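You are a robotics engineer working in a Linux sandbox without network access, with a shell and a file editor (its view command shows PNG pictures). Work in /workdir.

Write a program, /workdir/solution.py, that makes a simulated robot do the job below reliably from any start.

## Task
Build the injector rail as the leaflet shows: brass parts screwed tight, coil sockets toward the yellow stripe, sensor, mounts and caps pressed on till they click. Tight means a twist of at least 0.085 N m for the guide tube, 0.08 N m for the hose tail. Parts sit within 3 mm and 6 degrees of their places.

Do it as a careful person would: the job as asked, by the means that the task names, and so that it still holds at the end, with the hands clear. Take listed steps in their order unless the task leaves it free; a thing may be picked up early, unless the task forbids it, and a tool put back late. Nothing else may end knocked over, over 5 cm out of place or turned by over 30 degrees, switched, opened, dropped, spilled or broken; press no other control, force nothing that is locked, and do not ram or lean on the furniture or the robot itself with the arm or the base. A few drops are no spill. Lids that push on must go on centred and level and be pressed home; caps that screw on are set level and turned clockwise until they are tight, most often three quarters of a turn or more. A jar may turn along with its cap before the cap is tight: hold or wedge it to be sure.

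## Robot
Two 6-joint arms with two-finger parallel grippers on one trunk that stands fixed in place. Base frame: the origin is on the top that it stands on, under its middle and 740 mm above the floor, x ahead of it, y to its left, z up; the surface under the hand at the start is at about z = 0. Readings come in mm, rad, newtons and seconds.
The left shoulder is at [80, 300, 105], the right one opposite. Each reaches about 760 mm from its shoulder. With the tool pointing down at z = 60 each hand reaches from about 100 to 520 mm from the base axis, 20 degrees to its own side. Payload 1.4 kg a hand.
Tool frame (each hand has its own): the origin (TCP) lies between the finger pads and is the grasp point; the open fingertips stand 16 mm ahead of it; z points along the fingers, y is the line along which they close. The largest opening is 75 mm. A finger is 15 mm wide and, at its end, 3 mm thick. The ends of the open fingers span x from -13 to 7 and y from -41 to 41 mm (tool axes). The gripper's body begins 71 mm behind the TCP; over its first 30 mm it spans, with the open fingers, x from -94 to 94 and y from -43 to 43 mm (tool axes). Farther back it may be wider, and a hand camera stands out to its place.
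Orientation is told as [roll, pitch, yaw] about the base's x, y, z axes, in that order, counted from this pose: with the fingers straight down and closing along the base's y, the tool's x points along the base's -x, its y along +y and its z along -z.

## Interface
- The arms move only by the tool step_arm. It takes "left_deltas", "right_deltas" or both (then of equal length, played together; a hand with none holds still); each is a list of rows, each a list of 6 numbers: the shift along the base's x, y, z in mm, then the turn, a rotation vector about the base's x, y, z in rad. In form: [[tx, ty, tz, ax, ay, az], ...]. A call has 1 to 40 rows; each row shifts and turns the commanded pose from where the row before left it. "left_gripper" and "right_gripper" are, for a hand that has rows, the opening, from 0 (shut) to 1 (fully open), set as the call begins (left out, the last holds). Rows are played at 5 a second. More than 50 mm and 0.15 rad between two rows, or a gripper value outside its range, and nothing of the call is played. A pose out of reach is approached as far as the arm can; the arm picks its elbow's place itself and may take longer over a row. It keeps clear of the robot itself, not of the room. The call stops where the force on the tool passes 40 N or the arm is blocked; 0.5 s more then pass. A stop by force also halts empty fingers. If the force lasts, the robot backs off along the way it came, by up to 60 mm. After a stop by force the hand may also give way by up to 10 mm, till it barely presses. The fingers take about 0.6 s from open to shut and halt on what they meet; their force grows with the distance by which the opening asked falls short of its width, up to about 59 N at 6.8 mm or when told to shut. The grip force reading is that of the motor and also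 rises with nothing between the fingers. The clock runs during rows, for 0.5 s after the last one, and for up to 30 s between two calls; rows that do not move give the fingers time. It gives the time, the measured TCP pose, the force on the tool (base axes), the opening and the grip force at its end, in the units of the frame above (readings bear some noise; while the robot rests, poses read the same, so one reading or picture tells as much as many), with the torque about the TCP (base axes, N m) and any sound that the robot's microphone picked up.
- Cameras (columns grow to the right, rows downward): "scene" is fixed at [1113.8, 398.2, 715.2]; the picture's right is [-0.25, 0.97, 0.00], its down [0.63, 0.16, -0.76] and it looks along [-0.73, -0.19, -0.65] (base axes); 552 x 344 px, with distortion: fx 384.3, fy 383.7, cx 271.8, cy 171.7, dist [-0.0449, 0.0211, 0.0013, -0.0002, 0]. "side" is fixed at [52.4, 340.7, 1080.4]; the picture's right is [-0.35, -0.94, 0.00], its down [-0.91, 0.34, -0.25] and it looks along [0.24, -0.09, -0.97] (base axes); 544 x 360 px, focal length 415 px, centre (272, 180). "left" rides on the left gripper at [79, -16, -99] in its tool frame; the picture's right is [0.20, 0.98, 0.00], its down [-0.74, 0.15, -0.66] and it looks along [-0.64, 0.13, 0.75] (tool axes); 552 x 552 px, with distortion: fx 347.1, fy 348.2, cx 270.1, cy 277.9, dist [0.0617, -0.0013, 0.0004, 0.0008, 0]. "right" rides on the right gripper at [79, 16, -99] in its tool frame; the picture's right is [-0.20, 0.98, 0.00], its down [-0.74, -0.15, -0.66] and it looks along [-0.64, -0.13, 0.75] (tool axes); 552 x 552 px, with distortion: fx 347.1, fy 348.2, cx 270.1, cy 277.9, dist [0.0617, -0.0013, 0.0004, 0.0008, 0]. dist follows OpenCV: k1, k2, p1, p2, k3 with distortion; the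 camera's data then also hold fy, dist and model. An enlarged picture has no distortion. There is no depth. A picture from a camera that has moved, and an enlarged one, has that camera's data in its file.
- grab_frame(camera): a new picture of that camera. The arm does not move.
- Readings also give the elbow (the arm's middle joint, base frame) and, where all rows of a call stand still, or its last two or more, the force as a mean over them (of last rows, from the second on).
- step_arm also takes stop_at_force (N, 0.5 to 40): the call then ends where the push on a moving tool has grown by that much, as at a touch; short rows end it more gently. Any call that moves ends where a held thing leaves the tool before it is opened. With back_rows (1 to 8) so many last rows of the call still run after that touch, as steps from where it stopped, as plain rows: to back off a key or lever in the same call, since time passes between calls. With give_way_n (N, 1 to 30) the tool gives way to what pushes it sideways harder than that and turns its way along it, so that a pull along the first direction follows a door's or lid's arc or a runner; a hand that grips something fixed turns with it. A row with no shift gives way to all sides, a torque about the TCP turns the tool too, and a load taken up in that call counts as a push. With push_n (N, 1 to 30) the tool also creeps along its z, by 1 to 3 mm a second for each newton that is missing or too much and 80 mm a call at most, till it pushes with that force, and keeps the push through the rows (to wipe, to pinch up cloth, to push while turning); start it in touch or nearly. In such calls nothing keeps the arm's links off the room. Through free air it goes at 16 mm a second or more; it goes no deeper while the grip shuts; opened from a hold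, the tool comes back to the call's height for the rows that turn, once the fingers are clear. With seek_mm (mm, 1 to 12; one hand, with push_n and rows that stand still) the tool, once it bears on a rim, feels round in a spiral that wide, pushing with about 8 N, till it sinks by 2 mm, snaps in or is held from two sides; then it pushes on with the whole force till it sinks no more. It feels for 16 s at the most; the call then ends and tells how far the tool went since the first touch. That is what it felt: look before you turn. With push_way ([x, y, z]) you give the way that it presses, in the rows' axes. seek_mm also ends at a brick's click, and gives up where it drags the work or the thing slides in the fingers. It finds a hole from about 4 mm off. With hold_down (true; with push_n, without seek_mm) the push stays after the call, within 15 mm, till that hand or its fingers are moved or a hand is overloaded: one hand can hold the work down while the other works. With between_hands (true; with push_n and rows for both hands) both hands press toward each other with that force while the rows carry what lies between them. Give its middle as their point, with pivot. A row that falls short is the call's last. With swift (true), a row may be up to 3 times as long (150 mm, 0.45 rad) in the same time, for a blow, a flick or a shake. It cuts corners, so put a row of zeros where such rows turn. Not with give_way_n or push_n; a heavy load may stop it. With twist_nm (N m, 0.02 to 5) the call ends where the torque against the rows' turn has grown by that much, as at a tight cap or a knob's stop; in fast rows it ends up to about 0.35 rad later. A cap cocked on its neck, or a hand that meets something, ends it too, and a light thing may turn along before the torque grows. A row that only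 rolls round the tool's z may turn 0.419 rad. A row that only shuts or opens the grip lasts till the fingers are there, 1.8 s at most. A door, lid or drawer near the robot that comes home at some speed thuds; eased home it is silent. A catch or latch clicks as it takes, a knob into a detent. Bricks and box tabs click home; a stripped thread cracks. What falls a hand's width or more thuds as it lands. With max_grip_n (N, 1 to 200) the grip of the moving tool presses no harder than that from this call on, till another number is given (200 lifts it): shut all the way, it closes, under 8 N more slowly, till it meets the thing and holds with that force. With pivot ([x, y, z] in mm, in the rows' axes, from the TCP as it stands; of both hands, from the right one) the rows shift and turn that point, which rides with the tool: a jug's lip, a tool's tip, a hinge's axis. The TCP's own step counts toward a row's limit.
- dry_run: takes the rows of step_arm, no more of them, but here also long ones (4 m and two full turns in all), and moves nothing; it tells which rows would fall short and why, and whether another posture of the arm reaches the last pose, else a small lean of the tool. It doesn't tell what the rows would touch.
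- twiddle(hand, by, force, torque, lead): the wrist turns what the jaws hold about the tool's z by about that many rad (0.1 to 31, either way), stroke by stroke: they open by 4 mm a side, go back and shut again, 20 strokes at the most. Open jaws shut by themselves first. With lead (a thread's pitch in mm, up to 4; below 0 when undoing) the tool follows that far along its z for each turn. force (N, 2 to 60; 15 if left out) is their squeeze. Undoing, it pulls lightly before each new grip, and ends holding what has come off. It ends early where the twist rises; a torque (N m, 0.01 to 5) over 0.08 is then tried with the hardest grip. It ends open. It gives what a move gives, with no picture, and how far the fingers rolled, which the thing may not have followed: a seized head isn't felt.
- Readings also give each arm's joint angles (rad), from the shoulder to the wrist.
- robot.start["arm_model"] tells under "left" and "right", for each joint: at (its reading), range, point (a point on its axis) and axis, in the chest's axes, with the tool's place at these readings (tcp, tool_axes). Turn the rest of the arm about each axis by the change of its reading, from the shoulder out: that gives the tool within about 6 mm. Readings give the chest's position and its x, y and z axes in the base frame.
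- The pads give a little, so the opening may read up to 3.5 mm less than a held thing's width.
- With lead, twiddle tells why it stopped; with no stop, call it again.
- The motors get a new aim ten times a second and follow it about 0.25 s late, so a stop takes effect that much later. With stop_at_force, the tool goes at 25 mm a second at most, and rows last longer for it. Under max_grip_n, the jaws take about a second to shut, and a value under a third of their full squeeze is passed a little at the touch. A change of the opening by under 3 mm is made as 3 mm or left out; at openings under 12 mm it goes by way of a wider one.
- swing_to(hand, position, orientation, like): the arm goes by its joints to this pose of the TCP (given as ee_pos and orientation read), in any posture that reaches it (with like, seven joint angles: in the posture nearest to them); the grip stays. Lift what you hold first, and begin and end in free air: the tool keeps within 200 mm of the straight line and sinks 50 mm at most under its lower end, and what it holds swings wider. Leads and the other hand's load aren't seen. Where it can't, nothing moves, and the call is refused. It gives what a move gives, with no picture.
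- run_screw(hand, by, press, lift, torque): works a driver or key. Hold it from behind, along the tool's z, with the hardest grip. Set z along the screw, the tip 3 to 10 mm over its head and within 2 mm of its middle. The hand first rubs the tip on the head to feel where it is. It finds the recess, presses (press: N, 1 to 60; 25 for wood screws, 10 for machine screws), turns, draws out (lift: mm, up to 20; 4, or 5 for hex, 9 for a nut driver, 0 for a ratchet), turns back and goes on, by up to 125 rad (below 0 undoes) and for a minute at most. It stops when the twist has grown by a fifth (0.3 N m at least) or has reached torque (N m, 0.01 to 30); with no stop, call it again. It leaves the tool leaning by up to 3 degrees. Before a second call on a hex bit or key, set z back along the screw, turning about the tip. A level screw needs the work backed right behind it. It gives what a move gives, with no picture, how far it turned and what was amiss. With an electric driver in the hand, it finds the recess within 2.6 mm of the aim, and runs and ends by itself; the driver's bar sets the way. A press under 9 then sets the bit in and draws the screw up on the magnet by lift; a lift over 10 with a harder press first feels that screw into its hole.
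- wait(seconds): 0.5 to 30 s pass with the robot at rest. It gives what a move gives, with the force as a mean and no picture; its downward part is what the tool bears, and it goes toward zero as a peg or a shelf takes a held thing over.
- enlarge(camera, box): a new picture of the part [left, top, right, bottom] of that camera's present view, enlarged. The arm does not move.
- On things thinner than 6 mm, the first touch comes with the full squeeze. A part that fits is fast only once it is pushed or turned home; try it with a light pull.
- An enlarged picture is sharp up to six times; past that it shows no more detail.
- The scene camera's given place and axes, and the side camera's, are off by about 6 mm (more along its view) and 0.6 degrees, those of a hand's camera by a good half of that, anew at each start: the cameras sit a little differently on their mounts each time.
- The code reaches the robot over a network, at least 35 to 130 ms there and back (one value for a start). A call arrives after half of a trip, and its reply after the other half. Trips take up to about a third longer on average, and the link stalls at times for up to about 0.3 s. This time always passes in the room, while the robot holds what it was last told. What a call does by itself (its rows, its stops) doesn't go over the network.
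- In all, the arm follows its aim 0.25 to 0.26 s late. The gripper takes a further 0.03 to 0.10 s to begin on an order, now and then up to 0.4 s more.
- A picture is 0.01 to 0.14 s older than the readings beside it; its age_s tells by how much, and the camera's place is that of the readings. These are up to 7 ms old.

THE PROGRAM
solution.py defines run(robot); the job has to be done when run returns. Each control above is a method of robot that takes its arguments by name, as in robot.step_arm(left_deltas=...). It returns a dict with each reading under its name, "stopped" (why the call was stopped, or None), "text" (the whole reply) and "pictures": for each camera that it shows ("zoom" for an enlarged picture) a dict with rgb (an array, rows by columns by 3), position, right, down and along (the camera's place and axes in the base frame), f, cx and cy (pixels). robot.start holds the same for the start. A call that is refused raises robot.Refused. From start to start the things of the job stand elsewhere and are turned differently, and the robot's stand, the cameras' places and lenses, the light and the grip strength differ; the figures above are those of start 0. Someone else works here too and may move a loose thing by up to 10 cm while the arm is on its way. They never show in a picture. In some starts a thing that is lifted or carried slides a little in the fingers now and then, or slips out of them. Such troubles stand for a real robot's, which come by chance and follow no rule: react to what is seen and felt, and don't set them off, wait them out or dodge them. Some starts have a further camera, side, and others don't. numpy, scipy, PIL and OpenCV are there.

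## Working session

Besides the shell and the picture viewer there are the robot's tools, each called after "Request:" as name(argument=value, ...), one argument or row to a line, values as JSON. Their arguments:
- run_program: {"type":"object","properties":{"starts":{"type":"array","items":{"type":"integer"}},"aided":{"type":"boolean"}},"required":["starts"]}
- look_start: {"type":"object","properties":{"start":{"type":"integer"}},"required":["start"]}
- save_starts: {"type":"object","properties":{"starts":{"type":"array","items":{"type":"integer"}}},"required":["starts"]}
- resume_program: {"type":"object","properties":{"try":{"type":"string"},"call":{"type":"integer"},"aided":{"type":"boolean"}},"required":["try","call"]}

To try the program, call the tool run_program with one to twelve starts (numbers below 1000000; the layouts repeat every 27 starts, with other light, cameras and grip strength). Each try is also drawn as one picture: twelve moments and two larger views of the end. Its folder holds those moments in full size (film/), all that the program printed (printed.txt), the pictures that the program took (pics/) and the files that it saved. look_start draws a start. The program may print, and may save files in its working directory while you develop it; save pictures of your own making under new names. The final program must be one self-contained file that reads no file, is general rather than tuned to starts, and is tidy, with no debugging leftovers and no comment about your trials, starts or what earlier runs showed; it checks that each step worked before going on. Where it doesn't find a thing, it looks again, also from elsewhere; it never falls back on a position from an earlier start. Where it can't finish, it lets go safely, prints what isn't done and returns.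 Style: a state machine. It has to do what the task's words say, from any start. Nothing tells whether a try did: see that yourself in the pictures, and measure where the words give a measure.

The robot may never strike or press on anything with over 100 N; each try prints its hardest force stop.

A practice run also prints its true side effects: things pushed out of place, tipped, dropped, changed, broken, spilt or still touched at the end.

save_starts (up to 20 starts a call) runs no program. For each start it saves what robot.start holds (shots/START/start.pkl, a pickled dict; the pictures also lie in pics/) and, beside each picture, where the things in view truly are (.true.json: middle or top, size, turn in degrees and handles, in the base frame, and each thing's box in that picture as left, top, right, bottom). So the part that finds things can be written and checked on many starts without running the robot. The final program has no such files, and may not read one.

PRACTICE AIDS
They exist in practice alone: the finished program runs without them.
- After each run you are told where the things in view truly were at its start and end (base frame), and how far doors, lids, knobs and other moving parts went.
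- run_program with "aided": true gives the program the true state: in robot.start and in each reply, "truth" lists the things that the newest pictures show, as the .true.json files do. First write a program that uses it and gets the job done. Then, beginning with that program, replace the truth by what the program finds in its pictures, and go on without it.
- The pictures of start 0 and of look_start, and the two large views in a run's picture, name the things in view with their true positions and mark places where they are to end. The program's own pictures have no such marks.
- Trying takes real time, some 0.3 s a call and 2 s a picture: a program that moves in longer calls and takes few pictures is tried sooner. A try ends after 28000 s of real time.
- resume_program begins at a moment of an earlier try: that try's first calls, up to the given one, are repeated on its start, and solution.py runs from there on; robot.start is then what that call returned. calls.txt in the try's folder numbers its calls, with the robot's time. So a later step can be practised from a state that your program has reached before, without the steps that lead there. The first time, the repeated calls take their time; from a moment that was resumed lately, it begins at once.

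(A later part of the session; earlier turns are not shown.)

```bash
cd /workdir && wc -l src/*.py dev/hooks.py dev/mock.py && cat src/j_job.py
```

```text
   174 src/a_geo.py
    96 src/b_models.py
    72 src/b_parts.py
   225 src/c_vision.py
   184 src/d_calib.py
   194 src/d_find.py
   172 src/e_room.py
   151 src/f_arm.py
   112 src/g_bench.py
   278 src/h_plan.py
   156 src/i_eyes.py
   377 src/j_job.py
    98 dev/hooks.py
    58 dev/mock.py
  2347 total
# ------------------------------------------------------------------- the job

MOST_EFFORT = 24
THREAD = 8 * math.pi
TIGHT_TWIST = 0.1
PROOF_TURN = 30 * DEG


def centred(kind, held):
    """A part's pose in the tool's frame after the closing fingers have centred and squared it."""
    axis = held[:3, 2]
    point = apply(held, (0, 0, -(held[:3, 3] - [0, 0, PAD]) @ axis))
    square = turn(np.cross(axis, axis * [1, 0, 1] / norm(axis * [1, 0, 1])))
    return pose(square, point * [1, 0, 1]) @ shift(*-point) @ held


class Job:
    """The state machine. Each state is a method that returns the next state."""

    def __init__(self, robot):
        self.robot, self.calibration = robot, Calibration(robot.start)
        self.arms = [Arm(robot, hand, self.calibration) for hand in HANDS]
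        self.bench = Bench(self.calibration, self.arms)
        self.eyes = Eyes(self.bench)
        self.slot = self.part = self.move = self.held = self.aimed = self.taken_at = None
        self.offset, self.reviews = np.eye(4), 0

    def run(self):
        state = self.start
        while state:
            try:
                state = state()
            except (Trouble, self.robot.Refused) as trouble:
                print("Trouble:", trouble)
                state = self.recover

    # Helpers

    def use(self, arm):
        for other in self.arms:
            if other is not arm and not other.parked:
                self.eyes.travel(other, park_posture(other.hand))
                other.parked = True
        self.arm = arm
        return arm

    def spend(self, effort):
        """Counts the work on the present slot, so that it can't go on for ever."""
        self.slot.effort += effort
        if self.slot.effort > MOST_EFFORT:
            raise Trouble("too many attempts at the " + self.slot.kind.name)

    def wake(self, arm):
        """Gets an arm ready that has not worked yet, and takes in what it sees."""
        views = self.eyes.survey(self.use(arm))
        for view in sorted(views, key=lambda view: -rail_marks_shown(view, self.calibration)):
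            sight_rail(view, self.calibration)
        views += self.eyes.calibrate(arm)
        self.bench.update([self.bench.prepare(view) for view in views])

    def carry(self, T):
        self.eyes.travel(self.arm, self.arm.solve(T, 0), load=load_balls(self.part.kind, self.held))
        if not self.holding():
            raise Trouble("lost the " + self.part.kind.name)

    def holding(self):
        return self.held is not None and self.arm.width > 2 * self.part.kind.radius - 5

    def tool_for(self, target):
        """The tool's pose that brings the held part to a pose, given for the grasp as it was planned."""
        spin = 0 if self.part.kind is COIL else heading(inv(self.held) @ self.move.grasp.held)
        return inv(self.offset) @ target @ inv(self.held @ pose(rz(spin)))

    def foot(self):
        return (self.offset @ self.arm.pose @ self.held)[:3, 3]

    def upright(self, yaw, z):
        return pose(rz(yaw) @ DOWN, (*self.slot.pose[:2, 3], z))

    def free_yaws(self, z, width):
        """The yaws at which the tool can stand upright over the slot, as {yaw: posture}, clockwise in order."""
        space = Space(self.arm, self.bench.blocks(self.arm, [self.slot]), width)
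        postures = {yaw: self.arm.solve(self.upright(yaw, z), 0.1) for yaw in np.arange(0, 360, 5) * DEG}
        free = [(yaw, q) for yaw, q in postures.items() if q is not None and space.room(q) > 0.5
                and self.arm.solve(self.upright(yaw, z + 30), 0.02) is not None]
        if not free:
            raise Trouble("no room over the " + self.slot.kind.name)
        return dict(sorted(free, key=lambda pair: -pair[1][5]))

    def come_down(self, yaw, z, width):
        arm, T = self.arm, self.upright(yaw, z)
        self.eyes.travel(arm, arm.solve(shift(z=30) @ T, 0), width)
        arm.settle(shift(z=30) @ T, 2.0, tries=2)
        arm.slide(T, 8)
        arm.settle(T, 1.0, tries=3)

    def arc(self, first, last, z):
        yaws = np.linspace(first, last, math.ceil(abs(last - first) / 0.135) + 2)[1:]
        return [self.arm.aim_at(self.upright(yaw, z)) for yaw in yaws]

    def stroke(self, first, sweep, z, width, pushing=False, **options):
        """Grips the part in the slot, turns it clockwise, lets go and turns back. Gives the turn and any stop."""
        arm = self.arm
        arm.settle(self.upright(first, z), 1.0, tries=3)
        arm.grip(0)
        if arm.width < 2 * self.slot.kind.radius - 5:
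            raise Trouble("the fingers missed the " + self.slot.kind.name)
        aims = self.arc(first, first - sweep, z)
        stopped = arm.push(2, aims, **options) if pushing else arm.play(aims, **options)
        turned = sweep / 2 + wrap(first - sweep / 2 - heading(arm.pose[:3, :3] @ DOWN))
        arm.grip(width)
        arm.play(self.arc(first - turned, first, z))
        return turned, stopped

    # States

    def start(self):
        for arm in self.arms:
            arm.follow([arm.q, np.array([arm.q[0], -0.1, 1.45, 1.45, 0, 0])], 0)
        self.arms[1].follow([self.arms[1].q, park_posture("right")])
        self.arms[1].parked = True
        views = self.eyes.survey(self.arm)
        if not find_rail(views, self.calibration):
            return None
        self.bench.leaflet = Plan([self.bench.prepare(view) for view in views]).leaflet()
        views += self.eyes.calibrate(self.arm)
        self.bench.leaflet = None
        self.bench.leaflet = Plan([self.bench.prepare(view) for view in views]).leaflet()
        self.bench.update([self.bench.prepare(view) for view in views])
        return self.choose_slot

    def choose_slot(self):
        for self.slot in self.bench.slots:
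            slot = self.slot
            if not slot.done and slot.effort <= MOST_EFFORT and (slot.needs is None or slot.needs.done):
                return self.check if slot.filled else self.find
        return self.review if self.reviews < 1 else self.finish

    def find(self):
        parts = [part for part in self.bench.parts if part.kind is self.slot.kind]
        if not parts:
            return self.search
        self.spend(0.3)
        part = max(parts, key=lambda part: part.score - part.setbacks - norm(part.centre - self.arm.shoulder) / 3000)
        arm = self.use(min((arm for arm in self.arms if arm.calibrated),
                           key=lambda arm: norm(arm.shoulder - part.centre) - 200 * (arm is self.arm)))
        part.setbacks += 1
        self.eyes.go_to_see(arm, part.centre)
        view, _ = self.eyes.look(arm)
        self.bench.forget(part)
        self.bench.update([view])
        self.part = next((other for other in self.bench.parts
                          if other.kind is part.kind and norm(other.centre - part.centre) < 25), None)
        if self.part is None:
            return self.find
        self.part.setbacks = part.setbacks
        return self.plan

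    def search(self):
        self.spend(6)
        asleep = [arm for arm in self.arms if not arm.calibrated]
        self.bench.update([self.bench.prepare(view) for view in self.eyes.survey(self.use(self.arms[0]))])
        if asleep and not any(part.kind is self.slot.kind for part in self.bench.parts):
            self.wake(asleep[0])
        return self.find

    def plan(self):
        self.spend(1)
        arms = [arm for arm in self.arms if arm.calibrated]
        for group, margin in ((arms, 4.0), (self.arms, 4.0), (self.arms, 1.5)):
            self.move = Planner(self.bench, group, self.part, self.slot, margin).next_move()
            if self.move and not self.move.arm.calibrated:
                self.wake(self.move.arm)
                return self.find
            if self.move:
                return self.pick
        raise Trouble("no way to take the " + self.part.kind.name)

    def pick(self):
        arm, grasp, kind = self.use(self.move.arm), self.move.grasp, self.part.kind
        self.aimed = self.part.place @ grasp.tool
        self.eyes.travel(arm, arm.solve(shift(z=PICK_HOVER) @ self.aimed, 0), self.move.opening)
        found = self.eyes.loose_part(arm, self.part)
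        if found is None:
            self.aimed = None
            return self.find
        turned = found if directed(kind, found.stance) else self.part
        T = self.taken_at = pose(turned.place[:3, :3], found.place[:3, 3]) @ grasp.tool
        arm.slide(shift(z=PICK_HOVER - 10) @ T)
        arm.settle(shift(z=PICK_HOVER - 10) @ T, 2.0, tries=2)
        arm.slide(T, 8)
        if arm.settle(T, 1.0, tries=3) > 6:
            raise Trouble("the hand didn't get to the " + kind.name)
        self.held, self.offset = centred(kind, inv(arm.pose) @ found.pose), np.eye(4)
        arm.grip(0)
        arm.slide(shift(z=PICK_HOVER + 12 * (found.place[2, 3] > 20)) @ T, 10)
        if not self.holding():
            raise Trouble("missed the " + kind.name)
        self.bench.forget(self.part)
        self.aimed, held = self.move.goal, self.eyes.held_part(arm, kind, self.held)
        self.held = self.held if held is None else held
        return self.align if self.move.into else self.set_down

    def set_down(self):
        arm, move, T = self.arm, self.move, self.move.goal
        if move.result.stance != self.part.stance:
            T = self.tool_for(resting(self.part.kind, T @ move.grasp.held))
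        self.carry(shift(z=PICK_HOVER) @ T)
        arm.slide(shift(z=6) @ T, 10)
        arm.slide(T, 3)
        arm.settle(T, 1.0, tries=2)
        arm.grip(move.opening)
        self.bench.parts.append(move.result)
        self.part, self.held, self.aimed = move.result, None, None
        arm.rise(PICK_HOVER)
        return self.plan if move.grasp.square else self.find

    def align(self):
        arm, slot, kind = self.arm, self.slot, self.slot.kind

        def over(height):
            return self.tool_for(shift(z=slot.entry + height - slot.pose[2, 3]) @ self.move.goal @ self.move.grasp.held)
        self.carry(over(2 * SEAT_HOVER + 4))
        arm.slide(over(SEAT_HOVER), 6)
        for _ in range(4):
            view, rail = self.eyes.look(arm, [(kind.model, arm.pose @ self.held)])
            held = self.eyes.held_part(arm, kind, self.held, None if kind is COIL else view)
            self.offset = self.offset if rail is None else inv(rail.pose) @ inv(view.camera)
            self.held = self.held if held is None else held
            miss = norm(self.foot()[:2] - slot.pose[:2, 3])
            arm.slide(over(SEAT_HOVER - 3), 4)
            arm.settle(over(SEAT_HOVER - 3), 0.5, self.held[:3, 3], 5)
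            if miss < 2.5:
                break
        if not self.holding():
            raise Trouble("lost the " + kind.name)
        return self.insert

    def insert(self):
        arm, slot = self.arm, self.slot
        stuck, arm.snapped = min((slot.rest + slot.entry) / 2, slot.rest + 6) - 1.5, False
        arm.push(3, rows=10)
        if self.foot()[2] > stuck:
            arm.push(6, rows=3, seek_mm=4)
        if not self.holding():
            raise Trouble("lost the " + slot.kind.name)
        if self.foot()[2] > stuck + 3:
            arm.rise(slot.entry + SEAT_HOVER - self.foot()[2])
            self.spend(4)
            return self.align
        slot.filled, slot.fast, slot.seen = True, arm.snapped, shift(z=slot.rest - slot.pose[2, 3]) @ slot.pose
        return self.let_go

    def let_go(self):
        arm = self.arm
        arm.slide(arm.pose, 5)
        arm.grip(2 * self.slot.kind.radius + LET_GO)
        self.held = self.aimed = None
        arm.rise(45)
        return self.check

    def check(self):
        slot, used = self.slot, []
        self.spend(1)
        seen = self.eyes.seated_part(self.arm, slot) if norm(self.arm.pose[:3, 3] - slot.pose[:3, 3]) < 120 else None
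        while seen is None and len(used) < 2:
            self.eyes.go_to_see(self.arm, slot.pose[:3, 3] + 10 * UP, avoid=used)
            used.append(self.arm.q)
            seen = self.eyes.seated_part(self.arm, slot)
        if seen is None:
            slot.filled = False
            raise Trouble("the %s is not in its place" % slot.kind.name)
        slot.seen, d = seen, gap(slot.pose, seen)
        if slot.fastening == "screw" and not (slot.fast and d[2] < 2):
            return self.screw
        if slot.fastening == "press" and not slot.fast:
            return self.press
        if slot.kind is COIL and abs(d[5]) > 2.5 * DEG:
            return self.turn_coil
        slot.done = True
        return self.choose_slot

    def screw(self):
        slot, kind = self.slot, self.slot.kind
        self.spend(2)
        width, z = 2 * kind.radius + 11, slot.pose[2, 3] + kind.grips[-1] + PAD + 3
        yaws = list(self.free_yaws(z, width))
        runs = [list(run) for _, run in itertools.groupby(enumerate(yaws), lambda p: round(p[1] / 5 / DEG + p[0]) % 72)]
        run = max(runs, key=len)
        first, sweep, left = run[0][1], (len(run) - 1) * 5 * DEG, THREAD + 0.3
        self.come_down(first, z, width)
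        for count in range(math.ceil(THREAD / max(sweep, 1.0)) + 6):
            turned, stopped = self.stroke(first, min(sweep, left), z, width, count == 0, twist_nm=TIGHT_TWIST)
            left -= turned
            if stopped or left < 0.2:
                before = self.eyes.seated_part(self.arm, slot)
                self.stroke(first, PROOF_TURN, z, width)
                after = self.eyes.seated_part(self.arm, slot)
                slot.fast = (before is not None and after is not None
                             and abs(wrap(6 * (heading(after) - heading(before)))) < 6 * 12 * DEG)
                if slot.fast:
                    break
                left = max(left - PROOF_TURN, 1.6)
        self.arm.rise(40)
        return self.check

    def press(self):
        arm, slot = self.arm, self.slot
        self.spend(2)
        z = slot.seen[2, 3] + slot.kind.length + 16 + 4
        postures = self.free_yaws(z, 0)
        self.come_down(min(postures, key=lambda yaw: abs(postures[yaw][5]) + abs(postures[yaw][5] - arm.q[5])), z, 0)
        arm.snapped = False
        for force in (5, 11, 17, 23, 29):
            if arm.push(force, rows=4) or arm.snapped:
                break
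        slot.fast = arm.snapped or force == 29
        arm.rise(35)
        return self.check

    def turn_coil(self):
        slot = self.slot
        self.spend(2)
        width, z = 2 * COIL.radius + LET_GO, slot.seen[2, 3] + COIL.grips[-1] + PAD
        postures, error = self.free_yaws(z, width), wrap(heading(slot.seen) - heading(slot.pose))
        yaw = min(postures, key=lambda yaw: abs(math.sin(yaw - error)) + 0.01 * abs(postures[yaw][5]))
        self.come_down(yaw, z, width)
        self.arm.grip(0)
        error += wrap(yaw - heading(self.arm.pose[:3, :3] @ DOWN))
        self.arm.play(self.arc(yaw, yaw - error, z))
        self.arm.grip(width)
        self.arm.rise(45)
        return self.check

    def recover(self):
        arm = self.arm
        if self.slot is None:
            return None
        self.slot.effort += 2
        if self.aimed is not None:
            self.bench.failed_poses.append(self.aimed)
        try:
            if self.holding():
                arm.rise(20)
                self.carry(shift(z=PICK_HOVER) @ self.taken_at)
                arm.slide(self.taken_at, 6)
                self.bench.parts.append(self.part)
        except (Trouble, self.robot.Refused) as trouble:
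            print("Trouble:", trouble)
        self.held = self.aimed = None
        try:
            arm.grip(min(arm.width + 12, FULL_WIDTH))
            if arm.pose[2, 3] < 130:
                arm.rise(45)
        except (Trouble, self.robot.Refused) as trouble:
            print("Trouble:", trouble)
        return self.choose_slot

    def review(self):
        self.reviews += 1
        for slot in self.bench.slots:
            slot.done &= slot.kind is not COIL
        return self.choose_slot

    def finish(self):
        self.slot = None
        for slot in self.bench.slots:
            if not slot.done:
                print("Not done: the %s at %+d mm along the rail" % (slot.kind.name, slot.pose[1, 3]))
        self.use(None)


def run(robot):
    Job(robot).run()
```

```bash
cd /workdir && cat src/h_plan.py
```

```text
# ------------------------------------------------------------------ planning

TIP_CORNERS = np.array([(x, y, 16.0) for x in (-4.8, 4.8) for y in (-1, 1)])
TIP_CLEARANCE, PAD = 2.5, 8.0
PICK_HOVER, SEAT_HOVER, LET_GO = 38.0, 6.0, 7.0


def centred(held):
    """A part's pose in the tool's frame after the closing fingers have centred and squared it."""
    axis = held[:3, 2]
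    point = apply(held, (0, 0, -(held[:3, 3] - [0, 0, PAD]) @ axis))
    hinge = np.cross(axis, axis * [1, 0, 1])
    square = turn(hinge / (norm(hinge) + 1e-9) * math.asin(abs(axis[1])))
    return pose(square, point * [1, 0, 1]) @ shift(*-point) @ held


def clearance(T, width):
    """The height of the hand's lowest point."""
    balls = tool_balls("left", width)
    return (balls[:, :3] @ T[2, :3] + T[2, 3] - balls[:, 3]).min()


class Grasp:
    """A way to take a part.

    tool: the tool's pose in the part's place; way: the way out from there; held: the part's pose in the tool's frame.
    """

    def __init__(self, rest, tool, width, cost, way=UP):
        self.tool, self.width, self.cost, self.way = tool, width, cost, way
        self.held = centred(inv(tool) @ rest)


def plain_grasp(kind, stance, cost, R, height, skew=0.0):
    """The pads on the part's axis, or as near to it as the table lets them."""
    rest, width = kind.stances[stance], 2 * kind.radius / math.cos(skew) + 16 * abs(math.tan(skew))
    T = pose(R, apply(rest, (0, 0, height))) @ shift(z=-PAD)
    lift = max(0.0, TIP_CLEARANCE - apply(T, TIP_CORNERS * [1, width / 2 + 7, 1])[:, 2].min()) / -R[2, 2]
    return Grasp(rest, T @ shift(z=-lift), width, cost if lift < 11 else math.inf)


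def grasps_for(kind, stance):
    """The usual ways to take a part in some stance, the best first. A positive tilt brings the camera down."""
    grasps = []
    if stance == "lying":
        for spin, tilt, lean, skew, k in itertools.product(
                (0, 180), (48, 44, 38, 30, 20, 10, 0, -15, -30), (0, 10, -10, 20, -20),
                (0, 15, -15, 30, -30, 45, -45), range(len(kind.grips))):
            if not (k and (lean or skew)):
                R = rx(lean * DEG) @ rz((spin + skew) * DEG) @ ry(-tilt * DEG) @ DOWN
                cost = abs(tilt) / 15 + abs(lean) / 3 + (skew / 9) ** 2 + k / 2
                height = kind.grips[k] if kind.length > 30 or abs(tilt) > 35 else kind.grips[k] - 4
                grasps.append(plain_grasp(kind, stance, cost, R, height, skew * DEG))
    else:
        heights = kind.grips if stance == "upright" else [kind.length - h for h in kind.grips]
        for spin, tilt, k in itertools.product(range(0, 360, 15), (0, 10, 20, 30, 38, 45, 50, 55, -15, -30, -38),
                                               range(len(heights))):
            if kind is not COIL or abs(math.cos(spin * DEG)) > 0.9:
                R = rz(spin * DEG) @ ry(-tilt * DEG) @ DOWN
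                grasps.append(plain_grasp(kind, stance, abs(tilt) / 5 + k, R, heights[k]))
    return sorted((grasp for grasp in grasps if grasp.cost < math.inf), key=lambda grasp: grasp.cost)


GRASPS = {(kind, stance): grasps_for(kind, stance) for kind in KINDS for stance in kind.stances}
ODD_RANGE = np.array([(-75 * DEG, -45 * DEG, -120 * DEG, 0.2, PAD, 0), (75 * DEG, 72 * DEG, 120 * DEG, 0.88, 14, 4)])


def odd_grasp(part, outward, yaw, tilt, spin, share, pad, lift):
    """A grasp from any side, for a part at the end of the arm's reach or in a tight place."""
    kind, rest = part.kind, part.kind.stances[part.stance]
    R = rz(outward + yaw) @ ry(-tilt) @ rz(spin) @ DOWN
    T = pose(R, apply(rest, (0, 0, share * kind.length)) + lift * UP) @ shift(z=-pad)
    points = apply(inv(T) @ rest, kind.model.samples[::5, :3])
    across = points[points[:, 2] < 20, 1]
    skew, lean = math.asin(abs(R[:, 1] @ rest[:3, 2])), math.asin(abs(R[2, 1]))
    way = UP - R[:, 1] * R[2, 1] - 0.6 * R[:, 2]
    cost = 10 + (skew / DEG / 9) ** 2 + (lean / DEG / 12) ** 2 + (pad - PAD) / 2 + abs(share - 0.65) * 6 + lift
    return Grasp(rest, T @ shift(y=(across.max() + across.min()) / 2), np.ptp(across), cost, way / norm(way))


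class Move:
    """Taking a part with one arm and putting it down again. into: the slot, or else result: the part afterwards."""

    def __init__(self, arm, grasp, opening, cost, held):
        self.arm, self.grasp, self.opening, self.cost, self.held = arm, grasp, opening, cost, held
        self.tilt = math.atan2(-held[0, 2], -held[2, 2])
        self.goal = self.into = self.result = None

    def ending(self, cost, goal, into=None, result=None):
        move = Move(self.arm, self.grasp, self.opening, self.cost + cost, self.held)
        move.goal, move.into, move.result = goal, into, result
        return move


def resting(kind, T):
    """A part's pose moved up or down until the part touches the table."""
    return shift(z=-apply(T, kind.model.points)[:, 2].min()) @ T


def cheapest(options):
    return min(options, key=lambda option: option[0], default=None)


class Planner:
    """Finds the next move that brings a part toward its slot. margin: the least clearance from other things."""

    def __init__(self, bench, arms, part, slot, margin, daring=False):
        self.bench, self.arms, self.part, self.slot, self.kind = bench, arms, part, slot, part.kind
        self.margin, self.daring, self.memory = margin, daring, {}
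        self.blocks = {arm: bench.blocks(arm, [part]) for arm in arms}
        self.to_base = {arm: inv(arm.base) for arm in arms}

    def once(self, work, *arguments, key=None):
        """What some work gives; it is done only the first time."""
        key = (work, key or arguments)
        if key not in self.memory:
            self.memory[key] = work(*arguments)
        return self.memory[key]

    def space(self, arm, width):
        return Space(arm, self.blocks[arm], width)

    def postures(self, arm, T, out):
        """The postures at a pose and at the end of a way out from it; None where the arm has none."""
        postures = []
        for share in (0, 1):
            postures.append(inverse(self.to_base[arm] @ shift(*share * out) @ T, arm.hand))
            if joint_room(postures[-1]) < 0.02 or arm.room_at(postures[-1]) < (0.035 if self.daring else 0.06):
                return None
        return postures

    def price(self, arm, T, width, out, on_table=True):
        """What it costs to be at a pose and to come and go by some way; None where that can't be done."""
        postures, space = self.postures(arm, T, out), self.once(self.space, arm, width)
        room = space.room(postures[0], on_table) if postures else -1
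        if room < self.margin or space.room(postures[1]) < self.margin:
            return None
        failures = sum(max(0.0, 1 - norm(gap(T, other) * [1, 1, 1, 40, 40, 40]) / 40) for other in self.bench.failed_poses)
        return max(0.0, 10 - room) / 2 + max(0.0, 0.25 - min(map(arm.room_at, postures))) * 10 + 8 * failures

    def odd_grasps(self, arm, part):
        """Tries grasps at random, then ever nearer to the best of them."""
        outward = math.atan2(*(part.centre - arm.shoulder)[1::-1]) - heading(part.place)
        random, pool = np.random.default_rng(len(self.bench.failed_poses)), []
        for count in range(7000 if norm(part.centre - arm.shoulder) < 800 else 0):
            x = random.uniform(*ODD_RANGE)
            if count > 3500 and pool:
                x = np.clip(pool[random.integers(len(pool[:12]))][1] + 0.1 * (x - ODD_RANGE.mean(0)), *ODD_RANGE)
            grasp = odd_grasp(part, outward, *x)
            T, opening = part.place @ grasp.tool, round(grasp.width + 11)
            postures = opening <= FULL_WIDTH and self.postures(arm, T, PICK_HOVER * part.place[:3, :3] @ grasp.way)
            if postures:
                room = self.once(self.space, arm, opening).room(postures[0], True)
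                short = max(0.0, self.margin + 1 - room) + max(0.0, TIP_CLEARANCE - clearance(grasp.tool, opening))
                pool = sorted([*pool, (grasp.cost + 12 * short, x, grasp)], key=lambda entry: entry[0])[:400]
        return [grasp for _, _, grasp in pool if clearance(grasp.tool, grasp.width + 11) > TIP_CLEARANCE - 0.5]

    def picks(self, part):
        """The ways to take a part, the cheapest for each way of holding it."""
        found = {}
        for arm in self.arms:
            odd = self.odd_grasps(arm, part) if self.daring and part is self.part else []
            for grasp in GRASPS[self.kind, part.stance] + odd:
                key = self.hold(arm, grasp.held, 0.4)
                for extra, cost in ((18, 0), (11, 1.5))[grasp in odd:]:
                    if grasp.cost < min(found[key].cost if key in found else 99, 15 + 99 * (part is self.part)):
                        opening, out = round(grasp.width + extra), PICK_HOVER * part.place[:3, :3] @ grasp.way
                        price = self.price(arm, part.place @ grasp.tool, opening, out)
                        if price is not None:
                            if key not in found or grasp.cost + price + cost < found[key].cost:
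                                found[key] = Move(arm, grasp, opening, grasp.cost + price + cost, grasp.held)
                            break
        return sorted(found.values(), key=lambda move: move.cost)

    def hold(self, arm, held, fineness=1.0):
        """A key that is the same for grasps that hold the part alike."""
        numbers = [*held[:3, 3], *50 * held[:3, 2], *10 * held[:3, 0] * (self.kind is COIL)]
        return (arm, *np.round(np.array(numbers) * fineness))

    def seating(self, pick):
        """The best (cost, tool pose) that puts a held part home, or None."""
        options, rise = [], self.slot.entry + 2 * SEAT_HOVER - self.slot.pose[2, 3] + 10
        low, high = (-68, -35) if self.kind is SENSOR else (-8, 36)
        for spin in range(0, 1 if self.kind is COIL else 360, 10) if low < pick.tilt / DEG < high else ():
            T = self.slot.pose @ pose(rz(spin * DEG)) @ inv(pick.held)
            price = self.price(pick.arm, T, 2 * self.kind.radius + LET_GO, rise * UP, False)
            if price is not None:
                options.append((price + abs(pick.arm.solve(T, 0)[5]) / 2, T))
        return cheapest(options)

    def endings(self, pick, stance):
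        """Tool poses, in the frame of the new place, that leave the part in some stance; with their costs."""
        held, options = pick.held, []
        rolls = (0, 180, 12, -12, 168, -168) if stance == "lying" else (0,)
        for lean, roll in itertools.product((0, 4, -4, 8, -8, 12, -12), rolls):
            spin = 0 if self.kind is COIL else math.atan2(held[1, 0], held[1, 1]) + roll * DEG
            T = pose(ry(lean * DEG)) @ self.kind.stances[stance] @ pose(rz(spin))
            T = resting(self.kind, T) @ inv(held)
            if T[2, 2] < 0 and clearance(T, 2 * self.kind.radius + LET_GO) > TIP_CLEARANCE - 1.5:
                options.append((abs(lean) / 2 + 2 * bool(roll % 180), T))
        return sorted(options, key=lambda option: option[0])[:3]

    def putting(self, pick, result):
        """The best (cost, tool pose) that leaves a held part as result; a round one may stand turned any way."""
        options, width = [], min(pick.opening, 2 * self.kind.radius + (30 if self.kind is COIL else 18))
        for cost, T in self.once(self.endings, pick, result.stance, key=(self.hold(pick.arm, pick.held), result.stance)):
            for spin in [0] if directed(self.kind, result.stance) else range(0, 360, 20):
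                if not options or cost + 0.5 < cheapest(options)[0]:
                    goal = result.place @ pose(rz(spin * DEG)) @ T
                    price = self.price(pick.arm, goal, width, PICK_HOVER * UP)
                    options += [] if price is None else [(cost + price, goal)]
        return cheapest(options)

    def finish(self, pick, result=None):
        """The move that starts with a pick and ends in the slot, or else as result; None if there is none."""
        key = self.hold(pick.arm, pick.held)
        if result is None:
            option = self.once(self.seating, pick, key=key)
            return option and pick.ending(*option, into=self.slot)
        option = self.once(self.putting, pick, result, key=(key, result))
        return option and pick.ending(*option, result=result)

    def best_move(self, part, result=None):
        best = None
        for pick in self.once(self.picks, part)[:40]:
            if best and pick.cost >= best.cost:
                break
            move = self.finish(pick, result)
            best = move if move and (best is None or move.cost < best.cost) else best
        return best

    def stopovers(self):
        """Places and stances in which the part might be put down on its way."""
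        target = self.slot.pose[:3, 3]
        groups = [[min(self.arms, key=lambda arm: norm(arm.shoulder - target))]] + [self.arms] * (len(self.arms) > 1)
        states = []
        for group in groups:
            spots = self.bench.free_spots(group, (2 * target + self.part.centre) / 3, [self.part])
            for stance, spot in itertools.product(self.kind.stances, spots):
                if stance != "inverted" or self.part.stance == stance:
                    out = math.atan2(*(spot - group[0].shoulder[:2])[::-1])
                    turns = (90, -90, 135, -135, 180, 0) if directed(self.kind, stance) else (0,)
                    states += [Part(self.kind, stance, flat(*spot, out + a * DEG)) for a in turns]
        return states

    def search(self, part, depth):
        """The first move of the best way that it finds with so many stopovers; its cost is that of the whole way."""
        if depth == 0:
            return self.best_move(part)
        moves, last_stance = [], "lying" if self.kind is SENSOR else "upright"
        for result in self.once(self.stopovers):
            if result is not part and (depth > 1 or result.stance == last_stance):
                move = self.best_move(part, result)
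                then = move and self.once(self.search, result, depth - 1)
                if then:
                    move.cost += then.cost + 6
                    moves.append(move)
                    if len(moves) > 2 or part is not self.part:
                        break
        return min(moves, key=lambda move: move.cost, default=None)

    def next_move(self):
        best = None
        for depth in range(4):
            move = self.search(self.part, depth)
            if move and (best is None or move.cost < best.cost):
                best = move
            if best and best.cost < 10 * (depth + 1) + self.once(self.picks, self.part)[0].cost:
                break
        return best

    def amend(self, move, held):
        """The rest of a move, planned anew for the part as it really sits in the fingers."""
        pick = Move(move.arm, move.grasp, move.opening, 0.0, held)
        self.margin, self.memory = min(self.margin, 2.0), {(self.picks, (self.part,)): [pick]}
        return self.finish(pick, move.result) or self.next_move()
```

```bash
cd /workdir && cat src/a_geo.py src/b_parts.py src/f_arm.py
```

```text
import itertools
import math

import cv2
import numpy as np
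from scipy.spatial import ConvexHull

DEG = math.pi / 180
UP = np.array([0.0, 0.0, 1.0])
HANDS = ("left", "right")


# ------------------------------------------------------------------ geometry

def rx(a):
    c, s = math.cos(a), math.sin(a)
    return np.array([[1, 0, 0], [0, c, -s], [0, s, c]])


def ry(a):
    c, s = math.cos(a), math.sin(a)
    return np.array([[c, 0, s], [0, 1, 0], [-s, 0, c]])


def rz(a):
    c, s = math.cos(a), math.sin(a)
    return np.array([[c, -s, 0], [s, c, 0], [0, 0, 1]])


def turn(vector):
    return cv2.Rodrigues(np.asarray(vector, float))[0]


def turn_vector(R):
    axis = np.array([R[2, 1] - R[1, 2], R[0, 2] - R[2, 0], R[1, 0] - R[0, 1]]) / 2
    sine, cosine = math.sqrt(axis @ axis), (R[0, 0] + R[1, 1] + R[2, 2] - 1) / 2
    if sine < 1e-4:
        return axis if cosine > 0 else cv2.Rodrigues(np.ascontiguousarray(R))[0].ravel()
    return axis * math.atan2(sine, cosine) / sine


def pose(R=None, p=(0, 0, 0)):
    T = np.eye(4)
    T[:3, 3] = p
    if R is not None:
        T[:3, :3] = R
    return T


def shift(x=0.0, y=0.0, z=0.0):
    return pose(p=(x, y, z))


def flat(x, y, yaw):
    return pose(rz(yaw), (x, y, 0))


def heading(T):
    return math.atan2(T[1, 0], T[0, 0])


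def inv(T):
    return pose(T[:3, :3].T, -T[:3, :3].T @ T[:3, 3])


def apply(T, points):
    return np.asarray(points, float) @ T[:3, :3].T + T[:3, 3]


def small(d):
    """The pose that shifts by d[:3] and turns by d[3:]."""
    return pose(turn(d[3:]), d[:3])


def gap(A, B):
    """The six numbers d with A @ small(d) = B."""
    D = inv(A) @ B
    return np.concatenate([D[:3, 3], turn_vector(D[:3, :3])])


def between(A, B, mm, rad):
    """Even steps from one pose to another, none longer than given."""
    d = gap(A, B)
    n = max(1, math.ceil(max(norm(d[:3]) / mm, norm(d[3:]) / rad)))
    return [A @ small(d * (i + 1) / n) for i in range(n)]


def adjoint(T):
    """Carries a small motion in the frame T over to the frame that T is given in."""
    A = np.zeros((6, 6))
    A[:3, :3] = A[3:, 3:] = T[:3, :3]
    A[:3, 3:] = np.cross(T[:3, 3], T[:3, :3].T).T
    return A


def spread(mm, degrees):
    """The covariance of a pose from its standard deviations."""
    return np.diag(np.concatenate([np.ones(3) * mm, np.ones(3) * degrees * DEG]) ** 2)


def norm(v):
    return float(np.linalg.norm(v))


def angle(a, b):
    return math.acos(np.clip(np.dot(a, b) / norm(a) / norm(b), -1, 1))


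def wrap(a):
    return (a + math.pi) % (2 * math.pi) - math.pi


# ---------------------------------------------------------------- kinematics

DOWN = np.diag([-1.0, 1.0, -1.0])
SIDE = {"left": 1, "right": -1}
UPPER_ARM, FOREARM, FOREARM_BEND, WRIST_LINK = 264.0, 252.24, 0.2402, 74.0
WRIST_TO_TCP = np.array([44.0, 0.0, 166.3])
JOINT_LOW = np.array([-2.58, -1.536, 0.035, -1.536, -1.536, -2.059])
JOINT_HIGH = np.array([2.58, 2.059, 3.054, 1.536, 1.536, 2.059])


def arm_base(hand):
    return np.array([60.0, 300.0 * SIDE[hand], 105.0])


def skeleton(q, hand):
    """Shoulder, elbow, wrist pitch and wrist yaw joints, and the tool's pose."""
    c, s = math.cos(q[0]), math.sin(q[0])
    pitch = q[1] + q[2] + q[3]
    r, z, joints = 20.0, 105.0, []
    for length, a in ((0, 0), (UPPER_ARM, q[1]), (FOREARM, q[1] + q[2] - FOREARM_BEND), (WRIST_LINK, pitch)):
        r, z = r + length * math.sin(a), z + length * math.cos(a)
        joints.append((60 + r * c, 300 * SIDE[hand] + r * s, z))
    R = rz(q[0]) @ ry(pitch) @ rx(-q[4]) @ rz(-q[5])
    return joints, pose(R, R @ WRIST_TO_TCP + joints[3])


def forward(q, hand):
    return skeleton(q, hand)[1]


def inverse(T, hand):
    """The joint angles for a tool pose, elbow up, or None beyond the arm's length."""
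    R = T[:3, :3]
    wrist = T[:3, 3] - R @ WRIST_TO_TCP - arm_base(hand)
    swing = math.atan2(wrist[1], wrist[0])
    A = rz(-swing) @ R
    yaw = math.asin(min(1.0, max(-1.0, A[1, 2])))
    pitch = math.atan2(A[0, 2], A[2, 2]) % (2 * math.pi)
    B = (ry(pitch) @ rx(-yaw)).T @ A
    r = math.hypot(wrist[0], wrist[1]) - 20 - WRIST_LINK * math.sin(pitch)
    z = wrist[2] - WRIST_LINK * math.cos(pitch)
    c = (r * r + z * z - UPPER_ARM ** 2 - FOREARM ** 2) / (2 * UPPER_ARM * FOREARM)
    if abs(c) > 1:
        return None
    bend = math.acos(c)
    shoulder = math.atan2(r, z) - math.atan2(FOREARM * math.sin(bend), UPPER_ARM + FOREARM * c)
    elbow = bend + FOREARM_BEND
    return np.array([swing, shoulder, elbow, pitch - shoulder - elbow, yaw, -math.atan2(B[1, 0], B[0, 0])])


def joint_room(q):
    """How far the joint nearest to its end still is from it."""
    if q is None:
        return -1.0
    return min((q - JOINT_LOW).min(), (JOINT_HIGH - q).min(), q[2] - FOREARM_BEND - 0.1)


def read_pose(reading, hand):
    roll, pitch, yaw = reading[hand + "_orientation"]
    return pose(rz(yaw) @ ry(pitch) @ rx(roll) @ DOWN, reading[hand + "_ee_pos"])


def nut(z0, z1):
    """The brass parts' hexagon, with a flat toward +x."""
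    paint, points = rod("brass", 13.3, z0, z1, sides=6)
    return paint, np.array(points) @ rz(30 * DEG).T


TILTS = {"upright": 0, "lying": 90, "inverted": 180}


class Kind:
    """A sort of part. Its frame has the origin in its foot and z along its axis.

    radius and grips: the radius and the heights at which the fingers take it;
    stances: how it can rest, with the tilt of its axis.
    """

    def __init__(self, name, paint, solids, radius, grips, stances):
        self.name, self.paint, self.model = name, paint, Model(solids)
        self.radius, self.grips = radius, grips
        self.length = self.model.points[:, 2].max()
        self.stances = {}
        for stance, tilt in stances.items():
            T = pose(ry(tilt * DEG)) @ shift(z=-self.length / 2)
            self.stances[stance] = shift(z=-apply(T, self.model.points)[:, 2].min()) @ T


PLUNGER = Kind("plunger", "steel",
               [lathe("steel", [(2.4, 6), (25, 6), (25.8, 5.2)]), rod("red", 5.9, 0, 2.4), hole("shine", 5.2, 25.8)],
               6, (19, 22), {"upright": 0, "lying": 90, "inverted": 180})
TUBE = Kind("guide tube", "brass",
            [nut(0, 11.8), lathe("brass", [(11.8, 8.5), (38.8, 8.5), (40.2, 7.1)]),
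             lathe("brass", [(40.2, 3.5), (47.2, 3.5), (48, 2.7)])],
            8.5, (30, 33), {"lying": 97.3, "upright": 0})
TAIL = Kind("hose tail", "brass", [nut(0, 14.3), lathe("brass", [(14.3, 5.3), (22, 6.3), (33, 6.3), (40, 5)])],
            6.3, (29, 32), {"lying": 104, "upright": 0})
SENSOR = Kind("sensor", "green",
              [lathe("brass", [(0, 3.3), (0.7, 4), (10.8, 4)]), rod("green", 9, 10.8, 29.3),
               rod("black", 6.5, 29.3, 37)],
              9, (22,), {"lying": 90, "inverted": 180})
MOUNT = Kind("mount", "blue",
             [lathe("blue", [(0, 10), (14, 10), (15, 9)]), rod("steel", 8.9, 15, 15.8), rod("steel", 2.4, 15.8, 25)],
             10, (11, 14), {"lying": 90, "upright": 0})
COIL = Kind("coil", "orange",
            [rod("steel", 15, 0, 1.6), rod("orange", 14.9, 1.6, 25.2), rod("steel", 15, 25.2, 26.8),
             hole("orange", 8.7, 26.8), box("black", (12, 27), (-7.8, 7.8), (10.2, 23))],
            15, (20, 23), {"upright": 0})
CAP = Kind("cap", "black", [lathe("black", [(0, 11.5), (14, 11.5), (15, 10.5)])],
           11.5, (11.5, 14), {"upright": 0, "lying": 90})
KINDS = (PLUNGER, TUBE, TAIL, SENSOR, MOUNT, COIL, CAP)


class Slot:
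    """A part's place on the rail, with the height of its foot when home, set on loosely, and meeting its seat."""

    def __init__(self, kind, x, y, home, rest, entry, fastening=None, needs=None):
        self.kind, self.rest, self.entry, self.fastening, self.needs = kind, rest, entry, fastening, needs
        self.pose = self.seen = pose(rz(math.pi), (x, y, home))
        self.filled = self.fast = self.done = False
        self.effort = 0


def assembly():
    """The slots, in the leaflet's order."""
    plungers = [Slot(PLUNGER, SEAT_X, y, 38, 38, 45) for y in SEAT_YS]
    tubes = [Slot(TUBE, SEAT_X, y, 38, 42, 64, "screw", under) for y, under in zip(SEAT_YS, plungers)]
    fittings = [Slot(MOUNT, PEG_X, y, 26, 30, 34, "press") for y in (-END_Y, END_Y)]
    fittings += [Slot(SENSOR, SEAT_X, -END_Y, 40, 45, 50, "press"), Slot(TAIL, SEAT_X, END_Y, 38, 42, 45, "screw")]
    coils = [Slot(COIL, SEAT_X, y, 50, 50, 86, None, under) for y, under in zip(SEAT_YS, tubes)]
    caps = [Slot(CAP, SEAT_X, y, 78, 82, 86, "press", under) for y, under in zip(SEAT_YS, coils)]
    return plungers + tubes + fittings + coils + caps


# ---------------------------------------------------------------------- arms

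FULL_WIDTH = 75.0
GIVE = 1.3  # mm by which the arm yields to a newton


class Trouble(Exception):
    """A step did not work out."""


class Arm:
    """Moves one arm. Poses and postures are true ones, as far as the calibration knows them."""

    def __init__(self, robot, hand, calibration):
        self.robot, self.hand, self.calibration = robot, hand, calibration
        self.reading = robot.start
        self.command = read_pose(self.reading, hand)
        self.table, self.calibrated, self.parked, self.snapped = None, False, False, False

    @property
    def read_q(self):
        q = inverse(read_pose(self.reading, self.hand), self.hand)
        if joint_room(q) > -0.1:
            return q
        j, s = self.reading[self.hand + "_joint angles"], SIDE[self.hand]
        return np.array([-s * j[0], j[1], j[3], j[4], s * (j[5] - math.pi / 2), s * j[6]])

    @property
    def q(self):
        return self.read_q + self.calibration.joint_error(self.hand, self.read_q)

    @property
    def base(self):
        return self.calibration.base(self.hand)

    @property
    def shoulder(self):
        return apply(self.base, arm_base(self.hand))

    @property
    def pose(self):
        return self.base @ forward(self.q, self.hand)

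    @property
    def width(self):
        return self.reading[self.hand + "_gripper_width"]

    def to_read(self, q):
        return q - self.calibration.joint_error(self.hand, q)

    def room_at(self, q):
        return -1.0 if q is None else min(joint_room(self.to_read(q)), joint_room(q) + 0.03)

    def solve(self, T, margin=0.05):
        q = inverse(inv(self.base) @ T, self.hand)
        return q if self.room_at(q) > margin else None

    def aim(self, q):
        return forward(np.clip(self.to_read(q), JOINT_LOW + 0.012, JOINT_HIGH - 0.012), self.hand)

    def note(self, reading, trust):
        """Takes in a reply. The command is drawn toward the measured pose by some share, or more when far off."""
        self.reading = reading
        self.snapped |= "snap" in reading["text"] or "click" in reading["text"]
        d = gap(self.command, read_pose(reading, self.hand))
        if reading.get("stopped") or "out of reach" in reading["text"]:
            trust = 1.0
        elif trust:
            trust = max(trust, 1 - 3.5 / (norm(d[:3]) + 1e-9))
        self.command = self.command @ small(trust * d)

    def play(self, aims, width=None, trust=0.25, **options):
        """Plays poses, given as the readings would have them. Gives the reason for a stop, if there was one."""
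        aims = [T for A, B in zip([self.command, *aims], aims) for T in between(A, B, 45, 0.145)]
        if width is not None:
            options[self.hand + "_gripper"] = float(np.clip(width / FULL_WIDTH, 0, 1))
        for first in range(0, len(aims), 40):
            rows = options[self.hand + "_deltas"] = []
            for T in aims[first:first + 40]:
                step = (*(T[:3, 3] - self.command[:3, 3]), *turn_vector(T[:3, :3] @ self.command[:3, :3].T))
                rows.append([float(x) for x in step])
                self.command = T
            self.note(self.robot.step_arm(**options), trust)
            if self.reading.get("stopped"):
                break
        return self.reading.get("stopped")

    def follow(self, route, width=None):
        """Goes through some postures, gently at the start and at the end."""
        route = [self.q, *route[1:]]
        dense = [a + (b - a) * s for a, b in zip(route, route[1:]) for s in np.linspace(0, 1, 30)]
        aims = [self.aim(q) for q in dense]
        steps = [gap(A, B) for A, B in zip(aims, aims[1:])]
        rows = np.cumsum([0] + [max(norm(d[:3]) / 36, norm(d[3:]) / 0.115) + 1e-6 for d in steps])
        n = math.ceil(rows[-1]) + 1
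        pace = np.cumsum([min(1.0, (i + 1) / 2, (n - i) / 2) for i in range(n)])
        at = pace / pace[-1] * rows[-1]
        postures = np.column_stack([np.interp(at, rows, column) for column in np.transpose(dense)])
        aims = [self.aim(q) for q in postures]
        stopped = self.play(aims + aims[-1:], width)
        if stopped:
            raise Trouble("the arm was stopped: " + stopped)

    def aim_at(self, T):
        q = inverse(inv(self.base) @ T, self.hand)
        if q is None:
            raise Trouble("a pose is out of reach")
        return self.aim(q)

    def slide(self, T, step=12.0, width=None):
        """Goes straight to a pose."""
        stopped = self.play(between(self.command, self.aim_at(T), step, 0.008 * step), width)
        if stopped:
            raise Trouble("the arm was stopped: " + stopped)

    def settle(self, T, tolerance, point=(0, 0, 12), tries=6):
        """Corrects until a point of the tool is that near to its place; along the tool twice that will do."""
        for attempt in range(tries + 1):
            miss = (apply(self.pose, point) - apply(T, point)) @ T[:3, :3]
            if norm(miss * [1, 1, 0.5]) < tolerance * (1 + 0.08 * attempt) or attempt == tries:
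                return norm(miss)
            self.command = self.command @ small(0.3 * gap(self.command, read_pose(self.reading, self.hand)))
            self.slide(T, 6)

    def push(self, force, aims=None, rows=5, **options):
        """Pushes straight down. The command then lies beyond the tool by as much as the arm yields."""
        way = (self.aim_at(shift(z=-5) @ self.pose) - self.aim_at(self.pose))[:3, 3]
        way /= norm(way)
        stopped = self.play(aims or [self.command] * rows, trust=1.0, push_n=force, push_way=way.tolist(), **options)
        borne = np.clip(-way @ self.reading[self.hand + "_contact_force"], 0, 40)
        self.command = shift(*way * GIVE * borne * (not stopped)) @ self.command
        return stopped

    def grip(self, width):
        self.play([self.command], width, 0.0)

    def rise(self, height, width=None):
        """Goes straight up, by less where the arm's reach ends."""
        for share in (1.0, 0.6, 0.3):
            T = shift(z=height * share) @ self.pose
            if self.solve(T, 0) is not None:
                self.slide(T, 10, width)
                self.settle(T, 4.0, tries=2)
                break

    def picture(self, box=None):
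        if box is None:
            return self.robot.grab_frame(camera=self.hand)["pictures"][self.hand]
        return self.robot.enlarge(camera=self.hand, box=box)["pictures"]["zoom"]
```

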